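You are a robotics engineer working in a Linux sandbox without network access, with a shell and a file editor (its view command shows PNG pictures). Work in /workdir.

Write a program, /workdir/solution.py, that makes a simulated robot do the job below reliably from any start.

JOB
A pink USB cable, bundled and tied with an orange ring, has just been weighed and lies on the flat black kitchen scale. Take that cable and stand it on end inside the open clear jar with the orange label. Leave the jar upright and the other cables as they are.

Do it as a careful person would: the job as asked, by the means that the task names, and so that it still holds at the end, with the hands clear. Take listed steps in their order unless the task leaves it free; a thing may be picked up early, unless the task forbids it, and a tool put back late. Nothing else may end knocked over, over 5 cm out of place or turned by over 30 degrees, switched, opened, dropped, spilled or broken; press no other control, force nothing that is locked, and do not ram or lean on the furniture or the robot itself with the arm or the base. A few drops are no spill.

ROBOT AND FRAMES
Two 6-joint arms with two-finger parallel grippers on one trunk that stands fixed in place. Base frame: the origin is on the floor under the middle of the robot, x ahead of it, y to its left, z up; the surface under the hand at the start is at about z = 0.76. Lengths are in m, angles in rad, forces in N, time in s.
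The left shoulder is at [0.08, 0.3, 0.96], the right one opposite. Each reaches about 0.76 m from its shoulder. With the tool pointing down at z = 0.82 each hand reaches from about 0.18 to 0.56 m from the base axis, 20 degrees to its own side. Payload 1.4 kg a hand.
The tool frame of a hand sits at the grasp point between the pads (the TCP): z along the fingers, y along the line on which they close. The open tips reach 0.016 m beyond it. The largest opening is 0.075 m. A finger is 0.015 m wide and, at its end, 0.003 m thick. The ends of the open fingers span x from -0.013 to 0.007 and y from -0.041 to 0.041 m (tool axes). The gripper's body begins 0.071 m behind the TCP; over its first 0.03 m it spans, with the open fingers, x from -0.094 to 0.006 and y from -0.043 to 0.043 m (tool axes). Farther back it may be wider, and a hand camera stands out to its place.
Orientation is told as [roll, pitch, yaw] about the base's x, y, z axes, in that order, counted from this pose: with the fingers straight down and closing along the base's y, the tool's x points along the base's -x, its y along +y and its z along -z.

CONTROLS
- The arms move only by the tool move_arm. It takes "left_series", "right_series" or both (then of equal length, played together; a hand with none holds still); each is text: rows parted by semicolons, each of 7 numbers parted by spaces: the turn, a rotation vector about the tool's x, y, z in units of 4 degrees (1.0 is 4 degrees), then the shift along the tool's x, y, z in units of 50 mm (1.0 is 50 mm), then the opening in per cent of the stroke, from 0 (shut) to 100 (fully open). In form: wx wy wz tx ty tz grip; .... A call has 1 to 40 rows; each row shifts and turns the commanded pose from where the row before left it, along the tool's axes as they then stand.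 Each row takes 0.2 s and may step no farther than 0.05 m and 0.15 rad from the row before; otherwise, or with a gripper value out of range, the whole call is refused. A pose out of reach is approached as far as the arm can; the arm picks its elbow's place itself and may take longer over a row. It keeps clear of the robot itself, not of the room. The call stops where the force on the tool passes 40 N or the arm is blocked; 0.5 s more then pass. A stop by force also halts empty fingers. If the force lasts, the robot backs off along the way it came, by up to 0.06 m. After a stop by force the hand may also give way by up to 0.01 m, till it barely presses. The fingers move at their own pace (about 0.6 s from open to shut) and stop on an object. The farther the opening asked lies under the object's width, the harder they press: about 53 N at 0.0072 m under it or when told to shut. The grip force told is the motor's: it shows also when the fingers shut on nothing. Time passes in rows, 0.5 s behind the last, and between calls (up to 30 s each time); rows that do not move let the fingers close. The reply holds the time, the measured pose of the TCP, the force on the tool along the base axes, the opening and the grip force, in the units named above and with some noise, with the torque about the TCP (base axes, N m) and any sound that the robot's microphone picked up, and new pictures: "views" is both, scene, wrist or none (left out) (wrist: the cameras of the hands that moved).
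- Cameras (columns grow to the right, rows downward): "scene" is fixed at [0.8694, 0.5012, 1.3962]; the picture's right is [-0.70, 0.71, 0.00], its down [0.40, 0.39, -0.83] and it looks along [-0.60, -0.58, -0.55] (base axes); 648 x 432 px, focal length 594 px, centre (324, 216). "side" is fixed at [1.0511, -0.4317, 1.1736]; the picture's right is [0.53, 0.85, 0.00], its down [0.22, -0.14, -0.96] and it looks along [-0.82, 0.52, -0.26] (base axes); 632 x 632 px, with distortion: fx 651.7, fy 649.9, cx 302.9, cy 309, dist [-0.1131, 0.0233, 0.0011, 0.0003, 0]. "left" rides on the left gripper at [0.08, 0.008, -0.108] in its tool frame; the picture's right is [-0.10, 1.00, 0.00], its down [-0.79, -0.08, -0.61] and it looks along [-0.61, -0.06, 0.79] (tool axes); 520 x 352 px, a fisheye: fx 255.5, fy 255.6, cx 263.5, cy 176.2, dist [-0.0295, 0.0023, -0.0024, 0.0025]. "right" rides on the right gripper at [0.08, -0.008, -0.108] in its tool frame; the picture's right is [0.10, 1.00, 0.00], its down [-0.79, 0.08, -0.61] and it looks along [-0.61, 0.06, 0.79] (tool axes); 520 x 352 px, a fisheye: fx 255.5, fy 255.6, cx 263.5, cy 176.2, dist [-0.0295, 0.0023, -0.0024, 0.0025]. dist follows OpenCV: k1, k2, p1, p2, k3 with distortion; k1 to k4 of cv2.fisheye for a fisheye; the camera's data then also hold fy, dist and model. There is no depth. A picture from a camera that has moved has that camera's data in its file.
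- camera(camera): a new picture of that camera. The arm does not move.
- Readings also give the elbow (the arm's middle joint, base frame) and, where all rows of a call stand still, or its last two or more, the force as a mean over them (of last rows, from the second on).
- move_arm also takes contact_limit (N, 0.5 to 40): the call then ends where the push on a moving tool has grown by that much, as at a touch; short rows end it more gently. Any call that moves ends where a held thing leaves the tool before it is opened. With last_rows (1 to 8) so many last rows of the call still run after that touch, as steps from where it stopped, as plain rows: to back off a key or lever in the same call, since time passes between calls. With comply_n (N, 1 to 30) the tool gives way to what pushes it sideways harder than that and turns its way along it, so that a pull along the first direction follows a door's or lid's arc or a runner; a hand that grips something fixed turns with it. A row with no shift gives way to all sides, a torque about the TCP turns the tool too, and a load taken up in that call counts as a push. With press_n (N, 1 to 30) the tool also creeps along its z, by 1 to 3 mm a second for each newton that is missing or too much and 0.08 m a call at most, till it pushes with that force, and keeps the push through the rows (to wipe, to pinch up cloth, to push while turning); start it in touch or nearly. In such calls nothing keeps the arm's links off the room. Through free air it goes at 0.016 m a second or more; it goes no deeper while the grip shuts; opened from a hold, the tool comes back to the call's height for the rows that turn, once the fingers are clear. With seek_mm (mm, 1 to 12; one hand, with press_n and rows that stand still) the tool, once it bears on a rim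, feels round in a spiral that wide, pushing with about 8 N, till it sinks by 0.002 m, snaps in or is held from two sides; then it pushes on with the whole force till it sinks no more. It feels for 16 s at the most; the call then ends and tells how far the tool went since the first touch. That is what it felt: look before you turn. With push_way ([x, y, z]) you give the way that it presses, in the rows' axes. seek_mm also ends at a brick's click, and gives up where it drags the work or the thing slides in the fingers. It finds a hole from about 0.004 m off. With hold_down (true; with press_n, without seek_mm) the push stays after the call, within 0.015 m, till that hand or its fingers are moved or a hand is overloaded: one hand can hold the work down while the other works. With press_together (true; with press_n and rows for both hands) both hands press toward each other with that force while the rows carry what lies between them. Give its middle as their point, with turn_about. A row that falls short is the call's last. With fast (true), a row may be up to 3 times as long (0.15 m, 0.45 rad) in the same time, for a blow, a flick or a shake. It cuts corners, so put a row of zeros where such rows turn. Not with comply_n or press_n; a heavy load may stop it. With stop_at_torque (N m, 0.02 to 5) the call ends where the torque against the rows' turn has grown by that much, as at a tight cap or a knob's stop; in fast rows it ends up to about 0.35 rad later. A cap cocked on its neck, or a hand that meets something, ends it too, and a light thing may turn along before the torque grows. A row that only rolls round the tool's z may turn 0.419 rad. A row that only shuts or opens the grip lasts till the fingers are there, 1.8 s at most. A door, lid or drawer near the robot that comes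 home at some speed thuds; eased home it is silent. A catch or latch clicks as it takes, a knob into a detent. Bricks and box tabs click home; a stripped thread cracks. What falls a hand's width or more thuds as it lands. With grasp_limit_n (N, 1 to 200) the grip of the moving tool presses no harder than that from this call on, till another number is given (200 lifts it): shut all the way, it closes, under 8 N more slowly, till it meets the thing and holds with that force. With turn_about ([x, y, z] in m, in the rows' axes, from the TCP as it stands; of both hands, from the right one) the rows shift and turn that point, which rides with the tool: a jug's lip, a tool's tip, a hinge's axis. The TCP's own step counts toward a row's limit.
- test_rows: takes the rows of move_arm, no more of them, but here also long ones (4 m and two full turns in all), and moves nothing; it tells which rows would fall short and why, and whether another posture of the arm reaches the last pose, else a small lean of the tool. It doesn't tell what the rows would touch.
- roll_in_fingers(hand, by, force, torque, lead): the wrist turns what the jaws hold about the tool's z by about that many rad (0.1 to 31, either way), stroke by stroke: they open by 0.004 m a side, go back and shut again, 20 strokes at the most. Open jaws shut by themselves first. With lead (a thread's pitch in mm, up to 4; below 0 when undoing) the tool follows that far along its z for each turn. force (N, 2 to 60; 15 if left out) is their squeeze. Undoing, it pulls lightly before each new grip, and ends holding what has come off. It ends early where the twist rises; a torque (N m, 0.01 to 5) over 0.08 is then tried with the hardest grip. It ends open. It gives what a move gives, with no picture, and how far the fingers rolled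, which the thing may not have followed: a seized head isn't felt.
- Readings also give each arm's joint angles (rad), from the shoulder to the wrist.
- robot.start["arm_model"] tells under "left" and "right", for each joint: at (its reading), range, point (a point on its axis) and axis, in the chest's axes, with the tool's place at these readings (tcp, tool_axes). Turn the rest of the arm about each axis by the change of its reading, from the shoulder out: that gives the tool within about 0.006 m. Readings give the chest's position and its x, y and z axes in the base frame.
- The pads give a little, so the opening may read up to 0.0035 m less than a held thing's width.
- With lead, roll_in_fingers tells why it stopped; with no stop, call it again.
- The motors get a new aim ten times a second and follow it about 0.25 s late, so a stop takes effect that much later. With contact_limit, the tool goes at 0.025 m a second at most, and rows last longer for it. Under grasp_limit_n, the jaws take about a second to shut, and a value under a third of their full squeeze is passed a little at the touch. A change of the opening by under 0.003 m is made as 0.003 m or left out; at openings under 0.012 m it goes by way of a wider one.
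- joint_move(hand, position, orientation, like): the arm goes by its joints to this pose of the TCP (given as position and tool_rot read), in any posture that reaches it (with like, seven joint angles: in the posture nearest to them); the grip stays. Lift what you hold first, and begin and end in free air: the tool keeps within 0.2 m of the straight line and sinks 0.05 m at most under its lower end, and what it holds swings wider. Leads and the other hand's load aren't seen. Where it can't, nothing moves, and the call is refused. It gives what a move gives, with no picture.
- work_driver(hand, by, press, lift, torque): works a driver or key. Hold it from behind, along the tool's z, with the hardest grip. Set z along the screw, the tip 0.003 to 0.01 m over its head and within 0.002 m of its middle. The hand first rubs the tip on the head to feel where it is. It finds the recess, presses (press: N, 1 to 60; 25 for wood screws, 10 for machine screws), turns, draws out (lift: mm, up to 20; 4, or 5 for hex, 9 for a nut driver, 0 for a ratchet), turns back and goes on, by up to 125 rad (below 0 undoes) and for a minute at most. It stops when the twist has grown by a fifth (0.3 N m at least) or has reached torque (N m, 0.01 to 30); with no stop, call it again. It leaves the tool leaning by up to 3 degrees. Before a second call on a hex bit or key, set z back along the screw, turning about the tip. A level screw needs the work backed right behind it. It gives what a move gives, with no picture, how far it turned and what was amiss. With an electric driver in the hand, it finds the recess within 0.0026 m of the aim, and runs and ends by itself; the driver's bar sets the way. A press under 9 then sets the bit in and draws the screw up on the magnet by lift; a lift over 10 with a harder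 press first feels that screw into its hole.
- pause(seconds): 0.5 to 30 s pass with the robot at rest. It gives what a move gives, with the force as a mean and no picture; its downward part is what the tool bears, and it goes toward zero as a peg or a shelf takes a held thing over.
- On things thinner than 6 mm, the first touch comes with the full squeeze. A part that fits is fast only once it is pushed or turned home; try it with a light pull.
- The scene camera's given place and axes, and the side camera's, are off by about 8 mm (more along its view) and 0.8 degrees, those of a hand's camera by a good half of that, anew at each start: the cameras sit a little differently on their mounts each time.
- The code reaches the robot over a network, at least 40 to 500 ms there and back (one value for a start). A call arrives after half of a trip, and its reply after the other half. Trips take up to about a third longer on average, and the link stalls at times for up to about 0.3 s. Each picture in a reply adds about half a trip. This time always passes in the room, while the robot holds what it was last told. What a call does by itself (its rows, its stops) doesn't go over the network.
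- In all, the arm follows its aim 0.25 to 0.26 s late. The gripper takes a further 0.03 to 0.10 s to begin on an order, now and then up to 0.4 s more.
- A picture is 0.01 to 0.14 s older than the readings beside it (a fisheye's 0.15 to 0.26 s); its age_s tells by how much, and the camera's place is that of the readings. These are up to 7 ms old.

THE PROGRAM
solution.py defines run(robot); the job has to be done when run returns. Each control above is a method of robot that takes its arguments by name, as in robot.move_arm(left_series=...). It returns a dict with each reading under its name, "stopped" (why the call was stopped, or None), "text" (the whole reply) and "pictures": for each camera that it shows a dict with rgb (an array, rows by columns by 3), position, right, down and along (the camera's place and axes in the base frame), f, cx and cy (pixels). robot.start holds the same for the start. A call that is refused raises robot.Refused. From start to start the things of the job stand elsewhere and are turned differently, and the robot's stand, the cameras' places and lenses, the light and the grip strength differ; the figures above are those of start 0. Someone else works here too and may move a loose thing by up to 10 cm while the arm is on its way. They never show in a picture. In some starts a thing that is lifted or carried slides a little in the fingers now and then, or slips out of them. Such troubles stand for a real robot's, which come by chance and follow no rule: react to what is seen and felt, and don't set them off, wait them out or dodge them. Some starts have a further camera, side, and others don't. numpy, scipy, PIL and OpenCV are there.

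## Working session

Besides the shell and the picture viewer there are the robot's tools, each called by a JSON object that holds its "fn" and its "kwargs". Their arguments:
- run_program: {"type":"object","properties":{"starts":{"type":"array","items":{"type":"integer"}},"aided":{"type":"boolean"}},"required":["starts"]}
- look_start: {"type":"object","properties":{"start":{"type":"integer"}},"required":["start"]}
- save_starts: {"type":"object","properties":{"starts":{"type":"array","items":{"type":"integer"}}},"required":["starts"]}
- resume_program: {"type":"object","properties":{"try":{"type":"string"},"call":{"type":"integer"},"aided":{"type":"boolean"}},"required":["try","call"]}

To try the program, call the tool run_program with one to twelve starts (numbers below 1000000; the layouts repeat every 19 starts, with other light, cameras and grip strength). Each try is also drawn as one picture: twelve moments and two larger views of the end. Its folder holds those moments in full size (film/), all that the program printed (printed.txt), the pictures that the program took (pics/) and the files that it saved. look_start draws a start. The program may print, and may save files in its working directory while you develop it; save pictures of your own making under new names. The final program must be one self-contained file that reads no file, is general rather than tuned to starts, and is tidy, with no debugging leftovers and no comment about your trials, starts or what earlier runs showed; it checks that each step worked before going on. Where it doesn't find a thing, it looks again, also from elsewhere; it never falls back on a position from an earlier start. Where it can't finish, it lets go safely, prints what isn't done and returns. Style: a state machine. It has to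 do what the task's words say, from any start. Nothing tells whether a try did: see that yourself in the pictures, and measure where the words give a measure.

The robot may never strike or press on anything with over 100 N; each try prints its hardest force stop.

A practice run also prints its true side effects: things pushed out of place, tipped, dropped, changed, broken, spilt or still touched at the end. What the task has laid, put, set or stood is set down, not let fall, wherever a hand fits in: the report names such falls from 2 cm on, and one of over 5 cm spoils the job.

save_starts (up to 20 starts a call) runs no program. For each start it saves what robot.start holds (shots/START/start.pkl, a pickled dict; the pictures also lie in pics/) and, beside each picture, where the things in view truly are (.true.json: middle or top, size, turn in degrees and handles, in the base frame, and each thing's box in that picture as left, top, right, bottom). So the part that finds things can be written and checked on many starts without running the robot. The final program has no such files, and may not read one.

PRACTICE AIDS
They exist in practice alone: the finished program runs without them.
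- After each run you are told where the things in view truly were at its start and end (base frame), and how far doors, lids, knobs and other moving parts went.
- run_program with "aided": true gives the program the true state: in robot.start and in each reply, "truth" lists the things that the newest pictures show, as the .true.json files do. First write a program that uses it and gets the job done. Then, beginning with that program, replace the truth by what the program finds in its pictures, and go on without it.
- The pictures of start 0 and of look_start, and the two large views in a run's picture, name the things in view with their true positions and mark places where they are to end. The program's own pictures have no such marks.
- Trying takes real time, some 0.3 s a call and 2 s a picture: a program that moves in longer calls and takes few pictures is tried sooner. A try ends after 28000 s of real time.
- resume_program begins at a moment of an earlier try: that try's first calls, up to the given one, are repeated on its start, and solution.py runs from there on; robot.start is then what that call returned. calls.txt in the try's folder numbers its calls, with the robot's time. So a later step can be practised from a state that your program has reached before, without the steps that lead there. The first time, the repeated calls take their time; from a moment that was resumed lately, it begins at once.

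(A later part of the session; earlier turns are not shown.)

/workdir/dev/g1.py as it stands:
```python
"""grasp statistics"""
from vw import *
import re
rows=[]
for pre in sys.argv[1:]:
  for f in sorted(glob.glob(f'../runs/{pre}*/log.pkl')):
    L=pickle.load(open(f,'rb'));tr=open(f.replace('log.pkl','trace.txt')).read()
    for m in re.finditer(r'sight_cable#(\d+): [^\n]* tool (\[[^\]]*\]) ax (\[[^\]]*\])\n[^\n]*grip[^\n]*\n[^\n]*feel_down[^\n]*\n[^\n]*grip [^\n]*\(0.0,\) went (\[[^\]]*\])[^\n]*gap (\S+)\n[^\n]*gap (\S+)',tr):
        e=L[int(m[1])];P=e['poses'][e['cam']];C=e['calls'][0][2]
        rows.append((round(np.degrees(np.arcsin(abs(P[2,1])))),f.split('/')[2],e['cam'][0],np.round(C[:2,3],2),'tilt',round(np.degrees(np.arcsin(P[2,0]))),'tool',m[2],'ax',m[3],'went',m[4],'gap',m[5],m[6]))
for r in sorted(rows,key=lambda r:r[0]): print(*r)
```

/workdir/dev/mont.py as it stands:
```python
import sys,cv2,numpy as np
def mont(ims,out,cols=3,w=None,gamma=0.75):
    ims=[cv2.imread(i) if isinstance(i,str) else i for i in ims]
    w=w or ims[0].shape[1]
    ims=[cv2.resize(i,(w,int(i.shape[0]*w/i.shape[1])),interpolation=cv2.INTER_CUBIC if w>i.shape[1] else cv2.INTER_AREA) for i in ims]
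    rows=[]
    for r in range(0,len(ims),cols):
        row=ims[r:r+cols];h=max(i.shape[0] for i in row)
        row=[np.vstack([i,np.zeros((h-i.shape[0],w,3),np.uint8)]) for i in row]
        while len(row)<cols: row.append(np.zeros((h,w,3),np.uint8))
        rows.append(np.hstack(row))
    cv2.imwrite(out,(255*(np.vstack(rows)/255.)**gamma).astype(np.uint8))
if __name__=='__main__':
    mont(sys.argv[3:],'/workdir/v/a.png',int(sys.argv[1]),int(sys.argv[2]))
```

{"fn": "run_program", "kwargs": {"starts": [777520,319971,925556,448334,861645,923198,813806,661887,38018,581701,312000,809989]}}

```text
start 777520: the program ran to its end; ended at 104 s after 68 calls; force stops 0; side effects: none; picture: runs/017_start777520/film.png
truly, at the start (base frame, m): pink tied USB cable middle [0.567, -0.099, 0.785], turned -90.0 degrees; clear cable jar middle [0.501, 0.216, 0.828], turned 102.0 degrees; kitchen scale tare button middle [0.464, -0.155, 0.779], slid to -0.0 (shut 0.0, open 0.002); kitchen scale middle [0.55, -0.1, 0.769], turned -90.0 degrees; copper wool tip cleaner middle [0.72, 0.193, 0.776], turned -90.0 degrees; holder jaw middle [0.754, 0.268, 0.776], slid to -0.0 (shut 0.0, open 0.03); circuit board holder middle [0.755, 0.267, 0.769], turned -112.0 degrees; rosin dish middle [0.761, 0.323, 0.763], turned -90.0 degrees; green wide USB plug middle [0.691, 0.045, 0.763], turned 114.0 degrees; glass dipping dish middle [0.75, -0.135, 0.77], turned -90.0 degrees; soldering iron cord middle [0.795, -0.269, 0.768]; green small USB plug middle [0.687, -0.034, 0.764], turned -122.0 degrees; copper wire spool middle [0.809, 0.414, 0.775], turned -90.0 degrees
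truly, at the end (base frame, m): pink tied USB cable middle [0.519, 0.216, 0.821], turned 170.0 degrees; clear cable jar middle [0.502, 0.216, 0.828], turned 102.0 degrees; kitchen scale tare button middle [0.464, -0.155, 0.779], slid to -0.0 (shut 0.0, open 0.002); kitchen scale middle [0.55, -0.1, 0.769], turned -90.0 degrees; copper wool tip cleaner middle [0.72, 0.193, 0.776], turned -90.0 degrees
truly, parts that move: kitchen scale tare button slides from 0 (shut) to 2 (open) mm: -0 at the start, -0 to -0 on the way, -0 at the end; holder jaw slides from 0 (shut) to 30 (open) mm: -0 at the start, -0 to -0 on the way, -0 at the end; lamp shade turns from -25 (shut) to 35 (open) degrees: -0 at the start, -0 to -0 on the way, -0 at the end
Done: the cable stands in the jar.

start 319971: the program ran to its end; ended at 126 s after 78 calls; force stops 0; side effects: none; picture: runs/017_start319971/film.png
truly, at the start (base frame, m): pink tied USB cable middle [0.567, -0.099, 0.785], turned -90.0 degrees; clear cable jar middle [0.554, 0.16, 0.828], turned 104.0 degrees; kitchen scale tare button middle [0.464, -0.155, 0.779], slid to -0.0 (shut 0.0, open 0.002); kitchen scale middle [0.55, -0.1, 0.769], turned -90.0 degrees; copper wool tip cleaner middle [0.72, 0.193, 0.776], turned -90.0 degrees; holder jaw middle [0.754, 0.268, 0.776], slid to -0.0 (shut 0.0, open 0.03); circuit board holder middle [0.755, 0.267, 0.769], turned -112.0 degrees; rosin dish middle [0.761, 0.323, 0.763], turned -90.0 degrees; glass dipping dish middle [0.75, -0.135, 0.77], turned -90.0 degrees; green wide USB plug middle [0.691, 0.045, 0.763], turned 114.0 degrees; green small USB plug middle [0.687, -0.034, 0.764], turned -122.0 degrees; soldering iron cord middle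 [0.795, -0.269, 0.768]; loose orange rubber ring middle [0.757, -0.075, 0.761]; copper wire spool middle [0.809, 0.414, 0.775], turned -90.0 degrees
truly, at the end (base frame, m): pink tied USB cable middle [0.573, 0.157, 0.821], turned 166.0 degrees; clear cable jar middle [0.554, 0.16, 0.828], turned 104.0 degrees; kitchen scale tare button middle [0.464, -0.155, 0.779], slid to -0.0 (shut 0.0, open 0.002); kitchen scale middle [0.55, -0.1, 0.769], turned -90.0 degrees; copper wool tip cleaner middle [0.72, 0.193, 0.776], turned -90.0 degrees
truly, parts that move: kitchen scale tare button slides from 0 (shut) to 2 (open) mm: -0 at the start, -0 to -0 on the way, -0 at the end; holder jaw slides from 0 (shut) to 30 (open) mm: -0 at the start, -0 to -0 on the way, -0 at the end; lamp shade turns from -25 (shut) to 35 (open) degrees: -0 at the start, -0 to -0 on the way, -0 at the end
Done: the cable stands in the jar.

start 925556: the program ran to its end; ended at 141 s after 100 calls; force stops 0; side effects: none; picture: runs/017_start925556/film.png
truly, at the start (base frame, m): pink tied USB cable middle [0.567, -0.149, 0.785], turned -90.0 degrees; clear cable jar middle [0.562, 0.04, 0.828], turned 65.0 degrees; kitchen scale tare button middle [0.464, -0.205, 0.779], slid to -0.0 (shut 0.0, open 0.002); kitchen scale middle [0.55, -0.15, 0.769], turned -90.0 degrees; copper wool tip cleaner middle [0.72, 0.143, 0.776], turned -90.0 degrees; green small USB plug middle [0.687, -0.084, 0.764], turned -122.0 degrees; holder jaw middle [0.754, 0.218, 0.776], slid to -0.0 (shut 0.0, open 0.03); circuit board holder middle [0.755, 0.217, 0.769], turned -112.0 degrees; rosin dish middle [0.761, 0.273, 0.763], turned -90.0 degrees; glass dipping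 dish middle [0.75, -0.185, 0.77], turned -90.0 degrees; soldering iron cord middle [0.795, -0.319, 0.768]; loose orange rubber ring middle [0.757, -0.125, 0.761]; copper wire spool middle [0.809, 0.364, 0.775], turned -90.0 degrees; green untied USB cable middle [0.739, -0.05, 0.764]
truly, at the end (base frame, m): pink tied USB cable middle [0.579, 0.032, 0.821], turned 152.0 degrees; clear cable jar middle [0.562, 0.04, 0.828], turned 64.0 degrees; kitchen scale tare button middle [0.464, -0.205, 0.779], slid to -0.0 (shut 0.0, open 0.002); kitchen scale middle [0.55, -0.15, 0.769], turned -90.0 degrees
truly, parts that move: kitchen scale tare button slides from 0 (shut) to 2 (open) mm: -0 at the start, -0 to -0 on the way, -0 at the end; holder jaw slides from 0 (shut) to 30 (open) mm: -0 at the start, -0 to -0 on the way, -0 at the end
TAKE_OVER: the fingers did not shut on the cable's end
Done: the cable stands in the jar.

start 448334: the program ran to its end; ended at 141 s after 84 calls; force stops 0; side effects: none; picture: runs/017_start448334/film.png
truly, at the start (base frame, m): pink tied USB cable middle [0.567, -0.149, 0.785], turned -90.0 degrees; clear cable jar middle [0.527, 0.22, 0.828], turned -173.0 degrees; kitchen scale tare button middle [0.464, -0.205, 0.779], slid to -0.0 (shut 0.0, open 0.002); kitchen scale middle [0.55, -0.15, 0.769], turned -90.0 degrees; copper wool tip cleaner middle [0.72, 0.143, 0.776], turned -90.0 degrees; holder jaw middle [0.754, 0.218, 0.776], slid to -0.0 (shut 0.0, open 0.03); green small USB plug middle [0.687, -0.084, 0.764], turned -122.0 degrees; circuit board holder middle [0.755, 0.217, 0.769], turned -112.0 degrees; rosin dish middle [0.761, 0.273, 0.763], turned -90.0 degrees; glass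 dipping dish middle [0.75, -0.185, 0.77], turned -90.0 degrees; soldering iron cord middle [0.795, -0.319, 0.768]; copper wire spool middle [0.809, 0.364, 0.775], turned -90.0 degrees; green wide USB plug middle [0.691, -0.005, 0.763], turned 114.0 degrees; green untied USB cable middle [0.739, -0.05, 0.764]
truly, at the end (base frame, m): pink tied USB cable middle [0.548, 0.215, 0.821], turned 171.0 degrees; clear cable jar middle [0.527, 0.219, 0.828], turned -174.0 degrees; kitchen scale tare button middle [0.464, -0.205, 0.779], slid to -0.0 (shut 0.0, open 0.002); kitchen scale middle [0.55, -0.15, 0.769], turned -90.0 degrees
truly, parts that move: kitchen scale tare button slides from 0 (shut) to 2 (open) mm: -0 at the start, -0 to -0 on the way, -0 at the end; holder jaw slides from 0 (shut) to 30 (open) mm: -0 at the start, -0 to -0 on the way, -0 at the end; lamp shade turns from -25 (shut) to 35 (open) degrees: -0 at the start, -0 to -0 on the way, -0 at the end
Done: the cable stands in the jar.

start 861645: the program ran to its end; ended at 113 s after 70 calls; force stops 0; side effects: none; picture: runs/017_start861645/film.png
truly, at the start (base frame, m): pink tied USB cable middle [0.567, -0.149, 0.785], turned -90.0 degrees; clear cable jar middle [0.492, 0.204, 0.828], turned -59.0 degrees; kitchen scale tare button middle [0.464, -0.205, 0.779], slid to -0.0 (shut 0.0, open 0.002); kitchen scale middle [0.55, -0.15, 0.769], turned -90.0 degrees; copper wool tip cleaner middle [0.72, 0.143, 0.776], turned -90.0 degrees; holder jaw middle [0.754, 0.218, 0.776], slid to -0.0 (shut 0.0, open 0.03); circuit board holder middle [0.755, 0.217, 0.769], turned -112.0 degrees; rosin dish middle [0.761, 0.273, 0.763], turned -90.0 degrees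; green small USB plug middle [0.687, -0.084, 0.764], turned -122.0 degrees; glass dipping dish middle [0.75, -0.185, 0.77], turned -90.0 degrees; soldering iron cord middle [0.795, -0.319, 0.768]; copper wire spool middle [0.809, 0.364, 0.775], turned -90.0 degrees; green wide USB plug middle [0.691, -0.005, 0.763], turned 114.0 degrees; green untied USB cable middle [0.739, -0.05, 0.764]
truly, at the end (base frame, m): pink tied USB cable middle [0.505, 0.202, 0.82], turned 166.0 degrees; clear cable jar middle [0.493, 0.204, 0.828], turned -59.0 degrees; kitchen scale tare button middle [0.464, -0.205, 0.779], slid to -0.0 (shut 0.0, open 0.002); kitchen scale middle [0.55, -0.15, 0.769], turned -90.0 degrees
truly, parts that move: kitchen scale tare button slides from 0 (shut) to 2 (open) mm: -0 at the start, -0 to -0 on the way, -0 at the end; holder jaw slides from 0 (shut) to 30 (open) mm: -0 at the start, -0 to -0 on the way, -0 at the end; lamp shade turns from -25 (shut) to 35 (open) degrees: -0 at the start, -0 to -0 on the way, -0 at the end
Done: the cable stands in the jar.

start 923198: the program ran to its end; ended at 121 s after 80 calls; force stops 0; side effects: none; picture: runs/017_start923198/film.png
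truly, at the start (base frame, m): pink tied USB cable middle [0.517, -0.199, 0.785], turned -90.0 degrees; clear cable jar middle [0.429, 0.026, 0.828], turned 82.0 degrees; kitchen scale tare button middle [0.414, -0.255, 0.779], slid to -0.0 (shut 0.0, open 0.002); kitchen scale middle [0.5, -0.2, 0.769], turned -90.0 degrees; green small USB plug middle [0.637, -0.134, 0.764], turned -122.0 degrees; glass dipping dish middle [0.7, -0.235, 0.77], turned -90.0 degrees; rosin dish middle [0.711, 0.223, 0.763], turned -90.0 degrees; holder jaw middle [0.704, 0.168, 0.776], slid to -0.0 (shut 0.0, open 0.03); loose orange rubber ring middle [0.707, -0.175, 0.761]; circuit board holder middle [0.705, 0.167, 0.769], turned -112.0 degrees; copper wool tip cleaner middle [0.67, 0.093, 0.776], turned -90.0 degrees; green wide USB plug middle [0.641, -0.055, 0.763], turned 114.0 degrees; soldering iron cord middle [0.745, -0.369, 0.768]; green untied USB cable middle [0.689, -0.1, 0.764]; copper wire spool middle [0.759, 0.314, 0.775], turned -90.0 degrees; blue small USB plug middle [0.754, -0.175, 0.764], turned -112.0 degrees
truly, at the end (base frame, m): pink tied USB cable middle [0.443, 0.015, 0.821], turned 143.0 degrees; clear cable jar middle [0.43, 0.026, 0.828], turned 82.0 degrees; kitchen scale tare button middle [0.414, -0.255, 0.779], slid to -0.0 (shut 0.0, open 0.002); kitchen scale middle [0.5, -0.2, 0.769], turned -90.0 degrees; green small USB plug middle [0.637, -0.134, 0.764], turned -122.0 degrees; glass dipping dish middle [0.7, -0.235, 0.77], turned -90.0 degrees; green wide USB plug middle [0.641, -0.055, 0.763], turned 114.0 degrees; loose orange rubber ring middle [0.707, -0.175, 0.761]; holder jaw middle [0.704, 0.168, 0.776], slid to -0.0 (shut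 0.0, open 0.03); copper wool tip cleaner middle [0.67, 0.093, 0.776], turned -90.0 degrees; rosin dish middle [0.711, 0.223, 0.763], turned -90.0 degrees; circuit board holder middle [0.705, 0.167, 0.769], turned -112.0 degrees
truly, parts that move: kitchen scale tare button slides from 0 (shut) to 2 (open) mm: -0 at the start, -0 to -0 on the way, -0 at the end; holder jaw slides from 0 (shut) to 30 (open) mm: -0 at the start, -0 to -0 on the way, -0 at the end
Done: the cable stands in the jar.

start 813806: the program ran to its end; ended at 120 s after 78 calls; force stops 0; side effects: none; picture: runs/017_start813806/film.png
truly, at the start (base frame, m): pink tied USB cable middle [0.467, -0.199, 0.785], turned -90.0 degrees; clear cable jar middle [0.449, 0.021, 0.828], turned 70.0 degrees; kitchen scale tare button middle [0.364, -0.255, 0.779], slid to -0.0 (shut 0.0, open 0.002); kitchen scale middle [0.45, -0.2, 0.769], turned -90.0 degrees; green small USB plug middle [0.587, -0.134, 0.764], turned -122.0 degrees; glass dipping dish middle [0.65, -0.235, 0.77], turned -90.0 degrees; rosin dish middle [0.661, 0.223, 0.763], turned -90.0 degrees; holder jaw middle [0.654, 0.168, 0.776], slid to -0.0 (shut 0.0, open 0.03); circuit board holder middle [0.655, 0.167, 0.769], turned -112.0 degrees; loose orange rubber ring middle [0.657, -0.175, 0.761]; copper wool tip cleaner middle [0.62, 0.093, 0.776], turned -90.0 degrees; soldering iron cord middle [0.695, -0.369, 0.768]; copper wire spool middle [0.709, 0.314, 0.775], turned -90.0 degrees; green wide USB plug middle [0.591, -0.055, 0.763], turned 114.0 degrees; green untied USB cable middle [0.639, -0.1, 0.764]; blue small USB plug middle [0.704, -0.175, 0.764], turned -112.0 degrees
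truly, at the end (base frame, m): pink tied USB cable middle [0.435, 0.033, 0.82], turned 150.0 degrees; clear cable jar middle [0.449, 0.021, 0.828], turned 70.0 degrees; kitchen scale tare button middle [0.364, -0.255, 0.779], slid to -0.0 (shut 0.0, open 0.002); kitchen scale middle [0.45, -0.2, 0.769], turned -90.0 degrees; green small USB plug middle [0.587, -0.134, 0.764], turned -122.0 degrees; glass dipping dish middle [0.65, -0.235, 0.77], turned -90.0 degrees; holder jaw middle [0.654, 0.168, 0.776], slid to -0.0 (shut 0.0, open 0.03); rosin dish middle [0.661, 0.223, 0.763], turned -90.0 degrees; copper wool tip cleaner middle [0.62, 0.093, 0.776], turned -90.0 degrees; circuit board holder middle [0.655, 0.167, 0.769], turned -112.0 degrees; loose orange rubber ring middle [0.657, -0.175, 0.761]; green wide USB plug middle [0.591, -0.055, 0.763], turned 114.0 degrees; green untied USB cable middle [0.639, -0.1, 0.764]; copper wire spool middle [0.709, 0.314, 0.775], turned -90.0 degrees; soldering iron cord middle [0.695, -0.369, 0.768]; blue small USB plug middle [0.704, -0.175, 0.764], turned -112.0 degrees
truly, parts that move: kitchen scale tare button slides from 0 (shut) to 2 (open) mm: -0 at the start, -0 to -0 on the way, -0 at the end; holder jaw slides from 0 (shut) to 30 (open) mm: -0 at the start, -0 to -0 on the way, -0 at the end; lamp shade turns from -25 (shut) to 35 (open) degrees: -0 at the start, -0 to -0 on the way, -0 at the end
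Done: the cable stands in the jar.

start 661887: the program ran to its end; ended at 121 s after 72 calls; force stops 0; side effects: none; picture: runs/017_start661887/film.png
truly, at the start (base frame, m): pink tied USB cable middle [0.467, -0.099, 0.785], turned -90.0 degrees; clear cable jar middle [0.491, 0.106, 0.828], turned -162.0 degrees; kitchen scale tare button middle [0.364, -0.155, 0.779], slid to -0.0 (shut 0.0, open 0.002); kitchen scale middle [0.45, -0.1, 0.769], turned -90.0 degrees; copper wool tip cleaner middle [0.62, 0.193, 0.776], turned -90.0 degrees; holder jaw middle [0.654, 0.268, 0.776], slid to -0.0 (shut 0.0, open 0.03); circuit board holder middle [0.655, 0.267, 0.769], turned -112.0 degrees; rosin dish middle [0.661, 0.323, 0.763], turned -90.0 degrees; soldering iron cord middle [0.695, -0.269, 0.768]; glass dipping dish middle [0.65, -0.135, 0.77], turned -90.0 degrees; green wide USB plug middle [0.591, 0.045, 0.763], turned 114.0 degrees; green small USB plug middle [0.587, -0.034, 0.764], turned -122.0 degrees; copper wire spool middle [0.709, 0.414, 0.775], turned -90.0 degrees; loose orange rubber ring middle [0.657, -0.075, 0.761]; paste pot lid middle [0.751, 0.316, 0.784], turned -90.0 degrees; green solder spool middle [0.743, 0.26, 0.775], turned -110.0 degrees
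truly, at the end (base frame, m): pink tied USB cable middle [0.475, 0.114, 0.82], turned 157.0 degrees; clear cable jar middle [0.491, 0.106, 0.828], turned -162.0 degrees; kitchen scale tare button middle [0.364, -0.155, 0.779], slid to -0.0 (shut 0.0, open 0.002); kitchen scale middle [0.45, -0.1, 0.769], turned -90.0 degrees; copper wool tip cleaner middle [0.62, 0.193, 0.776], turned -90.0 degrees; holder jaw middle [0.654, 0.268, 0.776], slid to -0.0 (shut 0.0, open 0.03); circuit board holder middle [0.655, 0.267, 0.769], turned -112.0 degrees; rosin dish middle [0.661, 0.323, 0.763], turned -90.0 degrees; glass dipping dish middle [0.65, -0.135, 0.77], turned -90.0 degrees; soldering iron cord middle [0.695, -0.269, 0.768]; green small USB plug middle [0.587, -0.034, 0.764], turned -122.0 degrees; green wide USB plug middle [0.591, 0.045, 0.763], turned 114.0 degrees; loose orange rubber ring middle [0.657, -0.075, 0.761]
truly, parts that move: kitchen scale tare button slides from 0 (shut) to 2 (open) mm: -0 at the start, -0 to -0 on the way, -0 at the end; holder jaw slides from 0 (shut) to 30 (open) mm: -0 at the start, -0 to -0 on the way, -0 at the end; lamp shade turns from -25 (shut) to 35 (open) degrees: -0 at the start, -0 to -0 on the way, -0 at the end
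Done: the cable stands in the jar.

start 38018: the program ran to its end; ended at 119 s after 69 calls; force stops 0; side effects: none; picture: runs/017_start38018/film.png
truly, at the start (base frame, m): pink tied USB cable middle [0.467, -0.099, 0.785], turned -90.0 degrees; clear cable jar middle [0.437, 0.16, 0.828], turned 98.0 degrees; kitchen scale tare button middle [0.364, -0.155, 0.779], slid to -0.0 (shut 0.0, open 0.002); kitchen scale middle [0.45, -0.1, 0.769], turned -90.0 degrees; copper wool tip cleaner middle [0.62, 0.193, 0.776], turned -90.0 degrees; holder jaw middle [0.654, 0.268, 0.776], slid to -0.0 (shut 0.0, open 0.03); circuit board holder middle [0.655, 0.267, 0.769], turned -112.0 degrees; rosin dish middle [0.661, 0.323, 0.763], turned -90.0 degrees; soldering iron cord middle [0.695, -0.269, 0.768]; glass dipping dish middle [0.65, -0.135, 0.77], turned -90.0 degrees; green wide USB plug middle [0.591, 0.045, 0.763], turned 114.0 degrees; copper wire spool middle [0.709, 0.414, 0.775], turned -90.0 degrees; green small USB plug middle [0.587, -0.034, 0.764], turned -122.0 degrees; paste pot lid middle [0.751, 0.316, 0.784], turned -90.0 degrees; green solder spool middle [0.743, 0.26, 0.775], turned -110.0 degrees; green paste pot middle [0.751, 0.316, 0.773], turned -90.0 degrees
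truly, at the end (base frame, m): pink tied USB cable middle [0.424, 0.166, 0.819], turned 160.0 degrees; clear cable jar middle [0.437, 0.16, 0.828], turned 98.0 degrees; kitchen scale tare button middle [0.364, -0.155, 0.779], slid to -0.0 (shut 0.0, open 0.002); kitchen scale middle [0.45, -0.1, 0.769], turned -90.0 degrees; copper wool tip cleaner middle [0.62, 0.193, 0.776], turned -90.0 degrees; holder jaw middle [0.654, 0.268, 0.776], slid to -0.0 (shut 0.0, open 0.03); circuit board holder middle [0.655, 0.267, 0.769], turned -112.0 degrees; rosin dish middle [0.661, 0.323, 0.763], turned -90.0 degrees; green wide USB plug middle [0.591, 0.045, 0.763], turned 114.0 degrees; glass dipping dish middle [0.65, -0.135, 0.77], turned -90.0 degrees; soldering iron cord middle [0.695, -0.269, 0.768]; green small USB plug middle [0.587, -0.034, 0.764], turned -122.0 degrees; copper wire spool middle [0.709, 0.414, 0.775], turned -90.0 degrees
truly, parts that move: kitchen scale tare button slides from 0 (shut) to 2 (open) mm: -0 at the start, -0 to -0 on the way, -0 at the end; holder jaw slides from 0 (shut) to 30 (open) mm: -0 at the start, -0 to -0 on the way, -0 at the end; lamp shade turns from -25 (shut) to 35 (open) degrees: -0 at the start, -0 to -0 on the way, -0 at the end
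Done: the cable stands in the jar.

start 581701: the program ran to its end; ended at 108 s after 70 calls; force stops 0; side effects: none; picture: runs/017_start581701/film.png
truly, at the start (base frame, m): pink tied USB cable middle [0.517, -0.149, 0.785], turned -90.0 degrees; clear cable jar middle [0.426, 0.137, 0.828], turned -122.0 degrees; kitchen scale tare button middle [0.414, -0.205, 0.779], slid to -0.0 (shut 0.0, open 0.002); kitchen scale middle [0.5, -0.15, 0.769], turned -90.0 degrees; copper wool tip cleaner middle [0.67, 0.143, 0.776], turned -90.0 degrees; holder jaw middle [0.704, 0.218, 0.776], slid to -0.0 (shut 0.0, open 0.03); circuit board holder middle [0.705, 0.217, 0.769], turned -112.0 degrees; rosin dish middle [0.711, 0.273, 0.763], turned -90.0 degrees; glass dipping dish middle [0.7, -0.185, 0.77], turned -90.0 degrees; green small USB plug middle [0.637, -0.084, 0.764], turned -122.0 degrees; soldering iron cord middle [0.745, -0.319, 0.768]; loose orange rubber ring middle [0.707, -0.125, 0.761]; copper wire spool middle [0.759, 0.364, 0.775], turned -90.0 degrees; green wide USB plug middle [0.641, -0.005, 0.763], turned 114.0 degrees; green untied USB cable middle [0.689, -0.05, 0.764]; paste pot lid middle [0.801, 0.266, 0.784], turned -90.0 degrees
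truly, at the end (base frame, m): pink tied USB cable middle [0.444, 0.131, 0.821], turned 157.0 degrees; clear cable jar middle [0.426, 0.137, 0.828], turned -122.0 degrees; kitchen scale tare button middle [0.414, -0.205, 0.779], slid to -0.0 (shut 0.0, open 0.002); kitchen scale middle [0.5, -0.15, 0.769], turned -90.0 degrees; copper wool tip cleaner middle [0.67, 0.143, 0.776], turned -90.0 degrees; green small USB plug middle [0.637, -0.084, 0.764], turned -122.0 degrees; holder jaw middle [0.704, 0.218, 0.776], slid to -0.0 (shut 0.0, open 0.03); circuit board holder middle [0.705, 0.217, 0.769], turned -112.0 degrees; glass dipping dish middle [0.7, -0.185, 0.77], turned -90.0 degrees; rosin dish middle [0.711, 0.273, 0.763], turned -90.0 degrees
truly, parts that move: kitchen scale tare button slides from 0 (shut) to 2 (open) mm: -0 at the start, -0 to -0 on the way, -0 at the end; holder jaw slides from 0 (shut) to 30 (open) mm: -0 at the start, -0 to -0 on the way, -0 at the end
Done: the cable stands in the jar.

start 312000: the program ran to its end; ended at 102 s after 70 calls; force stops 0; side effects: none; picture: runs/017_start312000/film.png
truly, at the start (base frame, m): pink tied USB cable middle [0.517, -0.149, 0.785], turned -90.0 degrees; clear cable jar middle [0.464, 0.081, 0.828], turned -144.0 degrees; kitchen scale tare button middle [0.414, -0.205, 0.779], slid to -0.0 (shut 0.0, open 0.002); kitchen scale middle [0.5, -0.15, 0.769], turned -90.0 degrees; copper wool tip cleaner middle [0.67, 0.143, 0.776], turned -90.0 degrees; holder jaw middle [0.704, 0.218, 0.776], slid to -0.0 (shut 0.0, open 0.03); rosin dish middle [0.711, 0.273, 0.763], turned -90.0 degrees; circuit board holder middle [0.705, 0.217, 0.769], turned -112.0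 degrees; glass dipping dish middle [0.7, -0.185, 0.77], turned -90.0 degrees; green small USB plug middle [0.637, -0.084, 0.764], turned -122.0 degrees; soldering iron cord middle [0.745, -0.319, 0.768]; loose orange rubber ring middle [0.707, -0.125, 0.761]; copper wire spool middle [0.759, 0.364, 0.775], turned -90.0 degrees; green wide USB plug middle [0.641, -0.005, 0.763], turned 114.0 degrees; green untied USB cable middle [0.689, -0.05, 0.764]; paste pot lid middle [0.801, 0.266, 0.784], turned -90.0 degrees
truly, at the end (base frame, m): pink tied USB cable middle [0.48, 0.076, 0.821], turned 154.0 degrees; clear cable jar middle [0.463, 0.084, 0.828], turned -142.0 degrees; kitchen scale tare button middle [0.414, -0.205, 0.779], slid to -0.0 (shut 0.0, open 0.002); kitchen scale middle [0.5, -0.15, 0.769], turned -90.0 degrees; copper wool tip cleaner middle [0.67, 0.143, 0.776], turned -90.0 degrees; holder jaw middle [0.704, 0.218, 0.776], slid to -0.0 (shut 0.0, open 0.03); green small USB plug middle [0.637, -0.084, 0.764], turned -122.0 degrees; circuit board holder middle [0.705, 0.217, 0.769], turned -112.0 degrees; glass dipping dish middle [0.7, -0.185, 0.77], turned -90.0 degrees; rosin dish middle [0.711, 0.273, 0.763], turned -90.0 degrees
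truly, parts that move: kitchen scale tare button slides from 0 (shut) to 2 (open) mm: -0 at the start, -0 to -0 on the way, -0 at the end; holder jaw slides from 0 (shut) to 30 (open) mm: -0 at the start, -0 to -0 on the way, -0 at the end
Done: the cable stands in the jar.

start 809989: the program ran to its end; ended at 125 s after 64 calls; force stops 0; side effects: none; picture: runs/017_start809989/film.png
truly, at the start (base frame, m): pink tied USB cable middle [0.517, -0.149, 0.785], turned -90.0 degrees; clear cable jar middle [0.534, 0.206, 0.828], turned -128.0 degrees; kitchen scale tare button middle [0.414, -0.205, 0.779], slid to -0.0 (shut 0.0, open 0.002); kitchen scale middle [0.5, -0.15, 0.769], turned -90.0 degrees; copper wool tip cleaner middle [0.67, 0.143, 0.776], turned -90.0 degrees; holder jaw middle [0.704, 0.218, 0.776], slid to -0.0 (shut 0.0, open 0.03); circuit board holder middle [0.705, 0.217, 0.769], turned -112.0 degrees; rosin dish middle [0.711, 0.273, 0.763], turned -90.0 degrees; glass dipping dish middle [0.7, -0.185, 0.77], turned -90.0 degrees; green small USB plug middle [0.637, -0.084, 0.764], turned -122.0 degrees; soldering iron cord middle [0.745, -0.319, 0.768]; loose orange rubber ring middle [0.707, -0.125, 0.761]; copper wire spool middle [0.759, 0.364, 0.775], turned -90.0 degrees; green wide USB plug middle [0.641, -0.005, 0.763], turned 114.0 degrees; green untied USB cable middle [0.689, -0.05, 0.764]; paste pot lid middle [0.801, 0.266, 0.784], turned -90.0 degrees
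truly, at the end (base frame, m): pink tied USB cable middle [0.552, 0.203, 0.821], turned 170.0 degrees; clear cable jar middle [0.534, 0.206, 0.828], turned -128.0 degrees; kitchen scale tare button middle [0.414, -0.205, 0.779], slid to -0.0 (shut 0.0, open 0.002); kitchen scale middle [0.5, -0.15, 0.769], turned -90.0 degrees; copper wool tip cleaner middle [0.67, 0.143, 0.776], turned -90.0 degrees; holder jaw middle [0.704, 0.218, 0.776], slid to -0.0 (shut 0.0, open 0.03); circuit board holder middle [0.705, 0.217, 0.769], turned -112.0 degrees; green small USB plug middle [0.637, -0.084, 0.764], turned -122.0 degrees; rosin dish middle [0.711, 0.273, 0.763], turned -90.0 degrees; glass dipping dish middle [0.7, -0.185, 0.77], turned -90.0 degrees
truly, parts that move: kitchen scale tare button slides from 0 (shut) to 2 (open) mm: -0 at the start, -0 to -0 on the way, -0 at the end; holder jaw slides from 0 (shut) to 30 (open) mm: -0 at the start, -0 to -0 on the way, -0 at the end; lamp shade turns from -25 (shut) to 35 (open) degrees: -0 at the start, -0 to -0 on the way, -0 at the end; straight tweezers leaf turns from 0 (shut) to 3 (open) degrees: -0 at the start, -0 to -0 on the way, -0 at the end
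Done: the cable stands in the jar.
```

```bash
cd /workdir/dev && python3 an.py 017; python3 g1.py 017; cat vw.py; sed -n '/== grasp/,/== carry/p' ../runs/017_start925556/trace.txt | cut -c1-200
```

```text
017_start312000 gaps 0.0198 0.0126 moved 1,50,51,4,6,1,0 held [22 -3 38] 27d jar>=0.50 lc [[1.05]] sh [1.0] 
017_start319971 gaps 0.0203 0.0129 moved 6,11,8,5,5,1,1 held [21  6 38] 27d jar>=0.50 lc [[1.05]] sh [0.92] 
017_start38018 gaps 0.0205 0.0125 moved 1,28,2,1,1,4,1 held [20  1 40] 23d jar>=0.59 lc [[1.07]] sh [0.75] 
017_start448334 gaps 0.0208 0.0128 moved 3,26,1,16,3,0,0 held [19  0 32] 31d jar>=0.52 lc [[1.06]] sh [0.85] 
017_start581701 gaps 0.0213 0.0125 moved 2,13,1,6,3,2,1 held [20  4 34] 27d jar>=0.59 lc [[1.07]] sh [1.0] 
017_start661887 gaps 0.0233 0.0133 moved 1,22,7,2,3,0,0 held [13 -3 37] 21d jar>=0.66 lc [[1.07]] sh [0.98] 
017_start777520 gaps 0.0196 0.0127 moved 4,5,5,20,3,1,0 held [19  1 39] 23d jar>=0.56 lc [[1.07]] sh [0.95] 
017_start809989 gaps 0.0216 0.0132 moved 8,22,11,15,3,1,0 held [20  1 38] 25d jar>=0.55 lc [[1.06]] sh [0.99] 
017_start813806 gaps 0.0201 0.0126 moved 2,31,7,5,4,1,1 held [20 -3 39] 24d jar>=0.52 lc [[1.06]] sh [0.95] 
017_start861645 gaps 0.02 0.0126 moved 0,28,7,3,4,2,1 held [16 -5 40] 20d jar>=0.52 lc [[1.06]] sh [0.93] 
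017_start923198 gaps 0.0229 0.0126 moved 8,32,6,2,3,0,0 held [18  3 37] 24d jar>=0.55 lc [[1.06]] sh [1.0] 
017_start925556 gaps 0.0195 0.0 0.0126 moved 2,8,36,5,0,9,3,2,4,2,1 held [18  5 36] 27d jar>=0.52 lc [[1.07]] sh [0.86] TAKE_OVER: the fingers did not shut on the cable's end
0 017_start581701 r [ 0.52 -0.15] tilt 12 tool [-4 -1  8] ax [0.983 0.002 0.182] went [0 0 0] gap 0.0213 0.0213
0 017_start809989 r [ 0.52 -0.15] tilt 12 tool [-3  1  4] ax [0.977 0.005 0.215] went [1 0 0] gap 0.0216 0.0196
1 017_start312000 r [ 0.52 -0.15] tilt 12 tool [-3 -3  5] ax [0.976 0.    0.218] went [1 1 0] gap 0.0198 0.0198
1 017_start813806 r [ 0.47 -0.2 ] tilt 12 tool [-9  5 20] ax [0.985 0.003 0.175] went [-1 -1  0] gap 0.0201 0.0199
1 017_start923198 r [ 0.52 -0.19] tilt 12 tool [-1 -4  2] ax [ 0.982 -0.004  0.191] went [0 0 0] gap 0.0229 0.0229
5 017_start777520 r [ 0.57 -0.1 ] tilt 12 tool [-5  1  8] ax [ 0.981 -0.003  0.193] went [1 0 0] gap 0.0196 0.0196
5 017_start861645 r [ 0.57 -0.14] tilt 12 tool [-4 -2  5] ax [0.979 0.021 0.205] went [0 0 0] gap 0.02 0.02
6 017_start38018 r [ 0.47 -0.1 ] tilt 12 tool [-4  1 10] ax [0.984 0.008 0.177] went [-1  0  0] gap 0.0205 0.0201
6 017_start448334 r [ 0.57 -0.15] tilt 12 tool [ 1 -4  4] ax [ 0.983 -0.013  0.184] went [ 0  0 -1] gap 0.0208 0.0208
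6 017_start661887 r [ 0.47 -0.09] tilt 12 tool [-3  2 10] ax [0.981 0.001 0.194] went [ 0 -1  1] gap 0.0233 0.0229
11 017_start319971 r [ 0.56 -0.09] tilt 12 tool [-1 -6  3] ax [ 0.978 -0.006  0.21 ] went [0 1 0] gap 0.0203 0.0199
12 017_start925556 r [ 0.57 -0.15] tilt 12 tool [-6 -8 12] ax [ 0.978 -0.017  0.209] went [0 0 0] gap 0.0195 0.0195
"""vw.py RUN cols n n n ...  : logged pictures with re-run sightings (p = also pink map, f = full frame)"""
import pickle,sys,glob
exec(open('p0_head.py').read()+open('p1_see.py').read())
from mont import mont
np.set_printoptions(precision=3,suppress=True,linewidth=170)
def load(r): return pickle.load(open(glob.glob(f'../runs/{r}*/log.pkl')[0],'rb'))
def mark(im,V,pts,col,r=3):
    for p in V.project(np.asarray(pts)): cv2.circle(im,tuple(int(round(v)) for v in p),r,col,1)
def panel(e,n,flags,rerun=True):
    V=View(e['pic']);im=V.rgb.astype(np.uint8)[:,:,::-1].copy();pk=cv2.cvtColor((V.pink*255).astype(np.uint8),cv2.COLOR_GRAY2BGR);pk[...,0]=np.maximum(pk[...,0],0);pk[...,2]=np.maximum(pk[...,2],(V.orange*255).astype(np.uint8))
    X=[[x,0,0] for x in(-.0585,0,.0585)]
    for name,a,r in e['calls']:
        if name=='sight_cable':
            if 'r' in flags:
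                r=sight_cable(V,*a);H=r is not None and e['cam'] in e['poses'] and np.linalg.inv(e['poses'][e['cam']])@r
                print(n,None if r is None else (np.round(H[:3,3]*1000),H[:3,0]))
            mark(im,V,carry(a[0],X),(255,100,0))
            if r is not None: mark(im,V,carry(r,X),(0,255,0),2)
        if name=='find_jar':
            if 'r' in flags: r=find_jar(V,*a);print(n,r and (r[0][:3,3],r[1]))
            if r: mark(im,V,carry(r[0],np.vstack([circle(*c,24) for c in JAR_NECK+JAR_FLOOR])),(0,255,255),1)
        if name=='lying_cables':
            for P,s in r: mark(im,V,carry(P,X),(0,0,255),4)
    if 'f' not in flags and V.fisheye: im,pk=im[0:290,130:400].copy(),pk[0:290,130:400]
    cv2.putText(im,str(n),(3,15),0,0.5,(0,255,255),1)
    return [im,pk] if 'p' in flags else [im]
if __name__=='__main__':
    flags=sys.argv[1];cols=int(sys.argv[2]);ims=[]
    for x in sys.argv[3:]:
        if x.startswith('r'): L=load(x[1:]);continue
        ims+=panel(L[int(x)],x,flags)
    mont(ims,'/workdir/v/a.png',cols,1600//cols)
== grasp t=18.6
   r glide 2.7s [ 0.573 -0.143  0.837] err [-1  0 -2] 0d gap 0.055
  #6 right 
     sight_cable#6: [ 0.574 -0.146  0.792] moved [-2 -1 -1] tool [-12  -7  43] ax [0.977 0.011 0.213]
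   r glide 4.6s [ 0.573 -0.144  0.82 ] err [1 0 1] 0d gap 0.055
   r feel_down 5.5s [ 0.577 -0.143  0.804] (0.05,) went [  4   1 -15] F [0.58, -0.59, 4.57] gap 0.055
  #7 right 
     sight_cable#7: [ 0.571 -0.146  0.791] moved [-3  0 -1] tool [-6 -9 11] ax [0.981 0.022 0.194]
   r glide 4.4s [ 0.579 -0.143  0.82 ] err [2 0 3] 0d gap 0.055
   r glide 1.0s [ 0.571 -0.144  0.813] err [2 0 1] 1d gap 0.055
   r feel_down 6.0s [ 0.576 -0.143  0.805] (0.05,) went [ 5  1 -8] F [0.48, -0.68, 4.89] gap 0.055
  #8 right 
     sight_cable#8: [ 0.571 -0.146  0.791] moved [0 0 1] tool [-6 -8 12] ax [ 0.978 -0.017  0.209]
   r grip 1.4s [ 0.576 -0.143  0.805] (0.034,) went [ 0  0 -1] F [0.68, -0.36, 2.26] gap 0.034
   r feel_down 2.0s [ 0.576 -0.143  0.804] (0.025,) went [ 0  0 -1] F [1.2, -0.23, 4.42] gap 0.034
   r grip 1.4s [ 0.576 -0.143  0.804] (0.0,) went [0 0 0] F [1.23, -0.1, 2.52] gap 0.0195
   r glide 3.3s [ 0.555 -0.15   0.879] err [-1 -1  1] 1d gap 0.0195
== present t=53.4
  #9 scene 
     find_jar#9: [0.573 0.042 0.89 ] up [-0.009 -0.009] score 0.82
   r sweep 4.0s [ 0.517 -0.116  0.934] err [ 2  2 13] 2d gap 0.0193 q [ 3 48 72 57 33 92]
  #10 right 
     sight_cable#10: [ 0.519 -0.11   0.923] moved [ 2  0 -1] tool [-7  2 12] ax [0.976 0.045 0.213]
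   l sweep 3.6s [ 0.471 -0.038  1.01 ] err [-4  1  2] 1d gap 0.0651 q [33 22 86 24 82 62]
== take_over t=61.0
   l glide 1.1s [ 0.475 -0.041  1.008] err [ 1 -1  1] 0d gap 0.0651
  #11 left 
     sight_cable#11: [ 0.52  -0.116  0.929] moved [ 1 -6  6] tool [ 23  -7 115] ax [-0.575  0.007 -0.818]
   l glide 1.5s [ 0.489 -0.059  0.993] err [-2  1  1] 0d gap 0.0651
  #12 left 
     sight_cable#12: [ 0.493 -0.102  0.95 ] moved [-27  14  21] tool [30  0 53] ax [-0.594  0.014 -0.805]
   l glide 2.4s [ 0.481 -0.058  0.998] err [ 2 -1  2] 1d gap 0.0651
  #13 left 
     sight_cable#13: [ 0.49  -0.1    0.954] moved [-3  1  4] tool [25  1 56] ax [-0.582 -0.002 -0.813]
   l glide 4.5s [ 0.492 -0.073  0.981] err [ 0 -1  1] 0d gap 0.0651
   l grip 1.6s [ 0.492 -0.077  0.982] (0.0,) went [ 0 -3  0] F [0.91, -0.41, 0.81] gap 0.0
!! TAKE_OVER: the fingers did not shut on the cable's end
== recover t=72.1
   l glide 1.7s [ 0.47  -0.042  1.   ] err [ -1  -4 -10] 2d gap 0.0
== survey t=73.8
   l sweep 3.3s [0.37  0.274 1.045] err [0 4 5] 1d gap 0.0 q [ -1 -11 103  56  73 -26]
  #14 scene 
  #15 side 
  #16 left 
  #17 right 
     find_jar#14: [0.573 0.042 0.89 ] up [-0.008 -0.01 ] score 0.83
     find_jar#15: [0.552 0.04  0.906] up [ 0.008 -0.001] score 0.51
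     find_jar#16: [0.594 0.031 0.886] up [-0.052  0.003] score 0.25
     find_jar#17: [0.557 0.042 0.9  ] up [-0.092 -0.004] score 0.76
== present t=77.1
  #18 scene 
     find_jar#18: [0.573 0.042 0.89 ] up [-0.008 -0.009] score 0.83
   r sweep 5.1s [ 0.53  -0.098  0.947] err [ 0 -3  1] 1d gap 0.0193 q [ 5 51 65 56 33 84]
  #19 right 
     sight_cable#19: [ 0.534 -0.091  0.935] moved [0 1 0] tool [-7  2 12] ax [0.975 0.027 0.222]
   l sweep 3.5s [ 0.471 -0.014  1.012] err [-3  5  0] 0d gap 0.0651 q [31 16 98 13 82 59]
== take_over t=85.7
   l glide 1.1s [ 0.473 -0.02   1.012] err [ 0 -1  0] 1d gap 0.0651
  #20 left 
     sight_cable#20: [ 0.534 -0.098  0.942] moved [-1 -8  6] tool [ 18  -8 119] ax [-0.42  -0.001 -0.908]
   l glide 1.7s [ 0.49  -0.041  0.999] err [-1  1 -1] 0d gap 0.0651
  #21 left 
     sight_cable#21: [ 0.534 -0.099  0.939] moved [ 1 -1 -3] tool [16  0 93] ax [-0.42   0.009 -0.908]
   l glide 1.5s [ 0.506 -0.055  0.984] err [0 0 2] 0d gap 0.0651
  #22 left 
     sight_cable#22: [ 0.535 -0.1    0.937] moved [ 1 -1 -2] tool [17  1 69] ax [-0.418  0.003 -0.909]
   l glide 4.8s [ 0.525 -0.072  0.961] err [-1  0 -3] 1d gap 0.0651
   l grip 1.6s [ 0.526 -0.075  0.964] (0.0,) went [ 1 -3  3] F [-0.87, 0.68, 0.75] gap 0.0126
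   r grip 1.5s [ 0.531 -0.097  0.946] (0.055,) went [1 0 0] F [-0.34, -0.14, 0.44] gap 0.0552
   r glide 1.6s [ 0.529 -0.145  0.981] err [-1  2  3] 1d gap 0.0552
   r sweep 5.5s [ 0.37  -0.27   1.036] err [ 0  0 -4] 1d gap 0.0552 q [ -1 -10 105  55  72 -25]
  #23 left 
     sight_cable#23: [ 0.532 -0.1    0.933] moved [-2  0 -4] tool [17  3 35] ax [ 0.452 -0.004  0.892]
== carry t=105.0
```

View /workdir/runs/017_start925556/film.png

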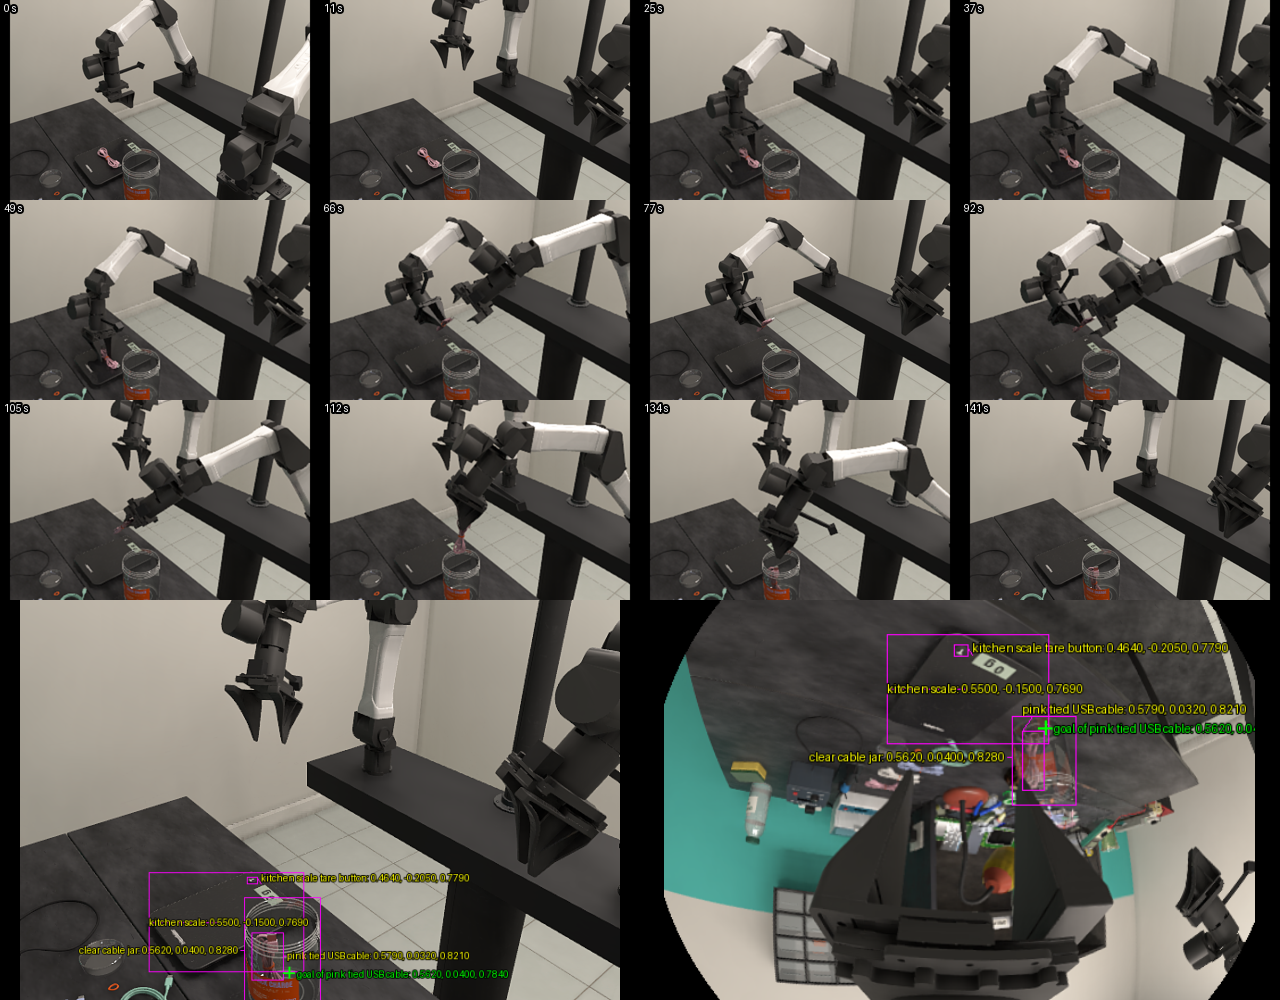

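```bash
cd /workdir/dev && sed -n '/== take_over/,/== carry/p' ../runs/017_start312000/trace.txt | cut -c1-200; python3 vw.py p 6 r017_start925556 11 12 13 r017_start312000 $(sed -n '/== take_over/,/== carry/p' ../runs/017_start312000/trace.txt | grep -o '^  #[0-9]*' | tr -d '# ' | head -3)
```

```text
== take_over t=45.6
   l glide 0.9s [ 0.452 -0.016  1.006] err [ 1 -1 -1] 0d gap 0.0651
  #10 left 
     sight_cable#10: [ 0.518 -0.132  0.906] moved [ 21 -43 -16] tool [ 20 -22 164] ax [-0.399 -0.01  -0.917]
   l glide 2.3s [ 0.487 -0.075  0.974] err [2 2 2] 0d gap 0.0651
  #11 left 
     sight_cable#11: [ 0.485 -0.104  0.935] moved [-32  28  29] tool [26  5 41] ax [-0.451  0.011 -0.892]
   l glide 2.3s [ 0.47  -0.061  0.983] err [ 2 -1  0] 0d gap 0.0651
  #12 left 
     sight_cable#12: [ 0.484 -0.102  0.938] moved [-2  2  3] tool [17  1 60] ax [-0.429 -0.008 -0.903]
   l glide 2.4s [ 0.48  -0.075  0.965] err [-1  0 -2] 0d gap 0.0651
   l grip 1.5s [ 0.481 -0.074  0.963] (0.0,) went [ 1  2 -2] F [-1.85, 1.98, 0.1] gap 0.0126
   r grip 1.8s [ 0.495 -0.095  0.931] (0.055,) went [-1  0  0] F [-2.87, 0.38, 0.14] gap 0.0546
   r glide 1.8s [ 0.503 -0.145  0.962] err [2 2 3] 2d gap 0.0546
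   r sweep 5.9s [ 0.372 -0.271  1.037] err [ 2 -1 -3] 1d gap 0.0546 q [  0 -10 104  55  74 -25]
  #13 left 
     sight_cable#13: [ 0.48  -0.104  0.935] moved [-4 -5 -1] tool [21 -3 35] ax [ 0.473 -0.002  0.881]
== carry t=64.5
```

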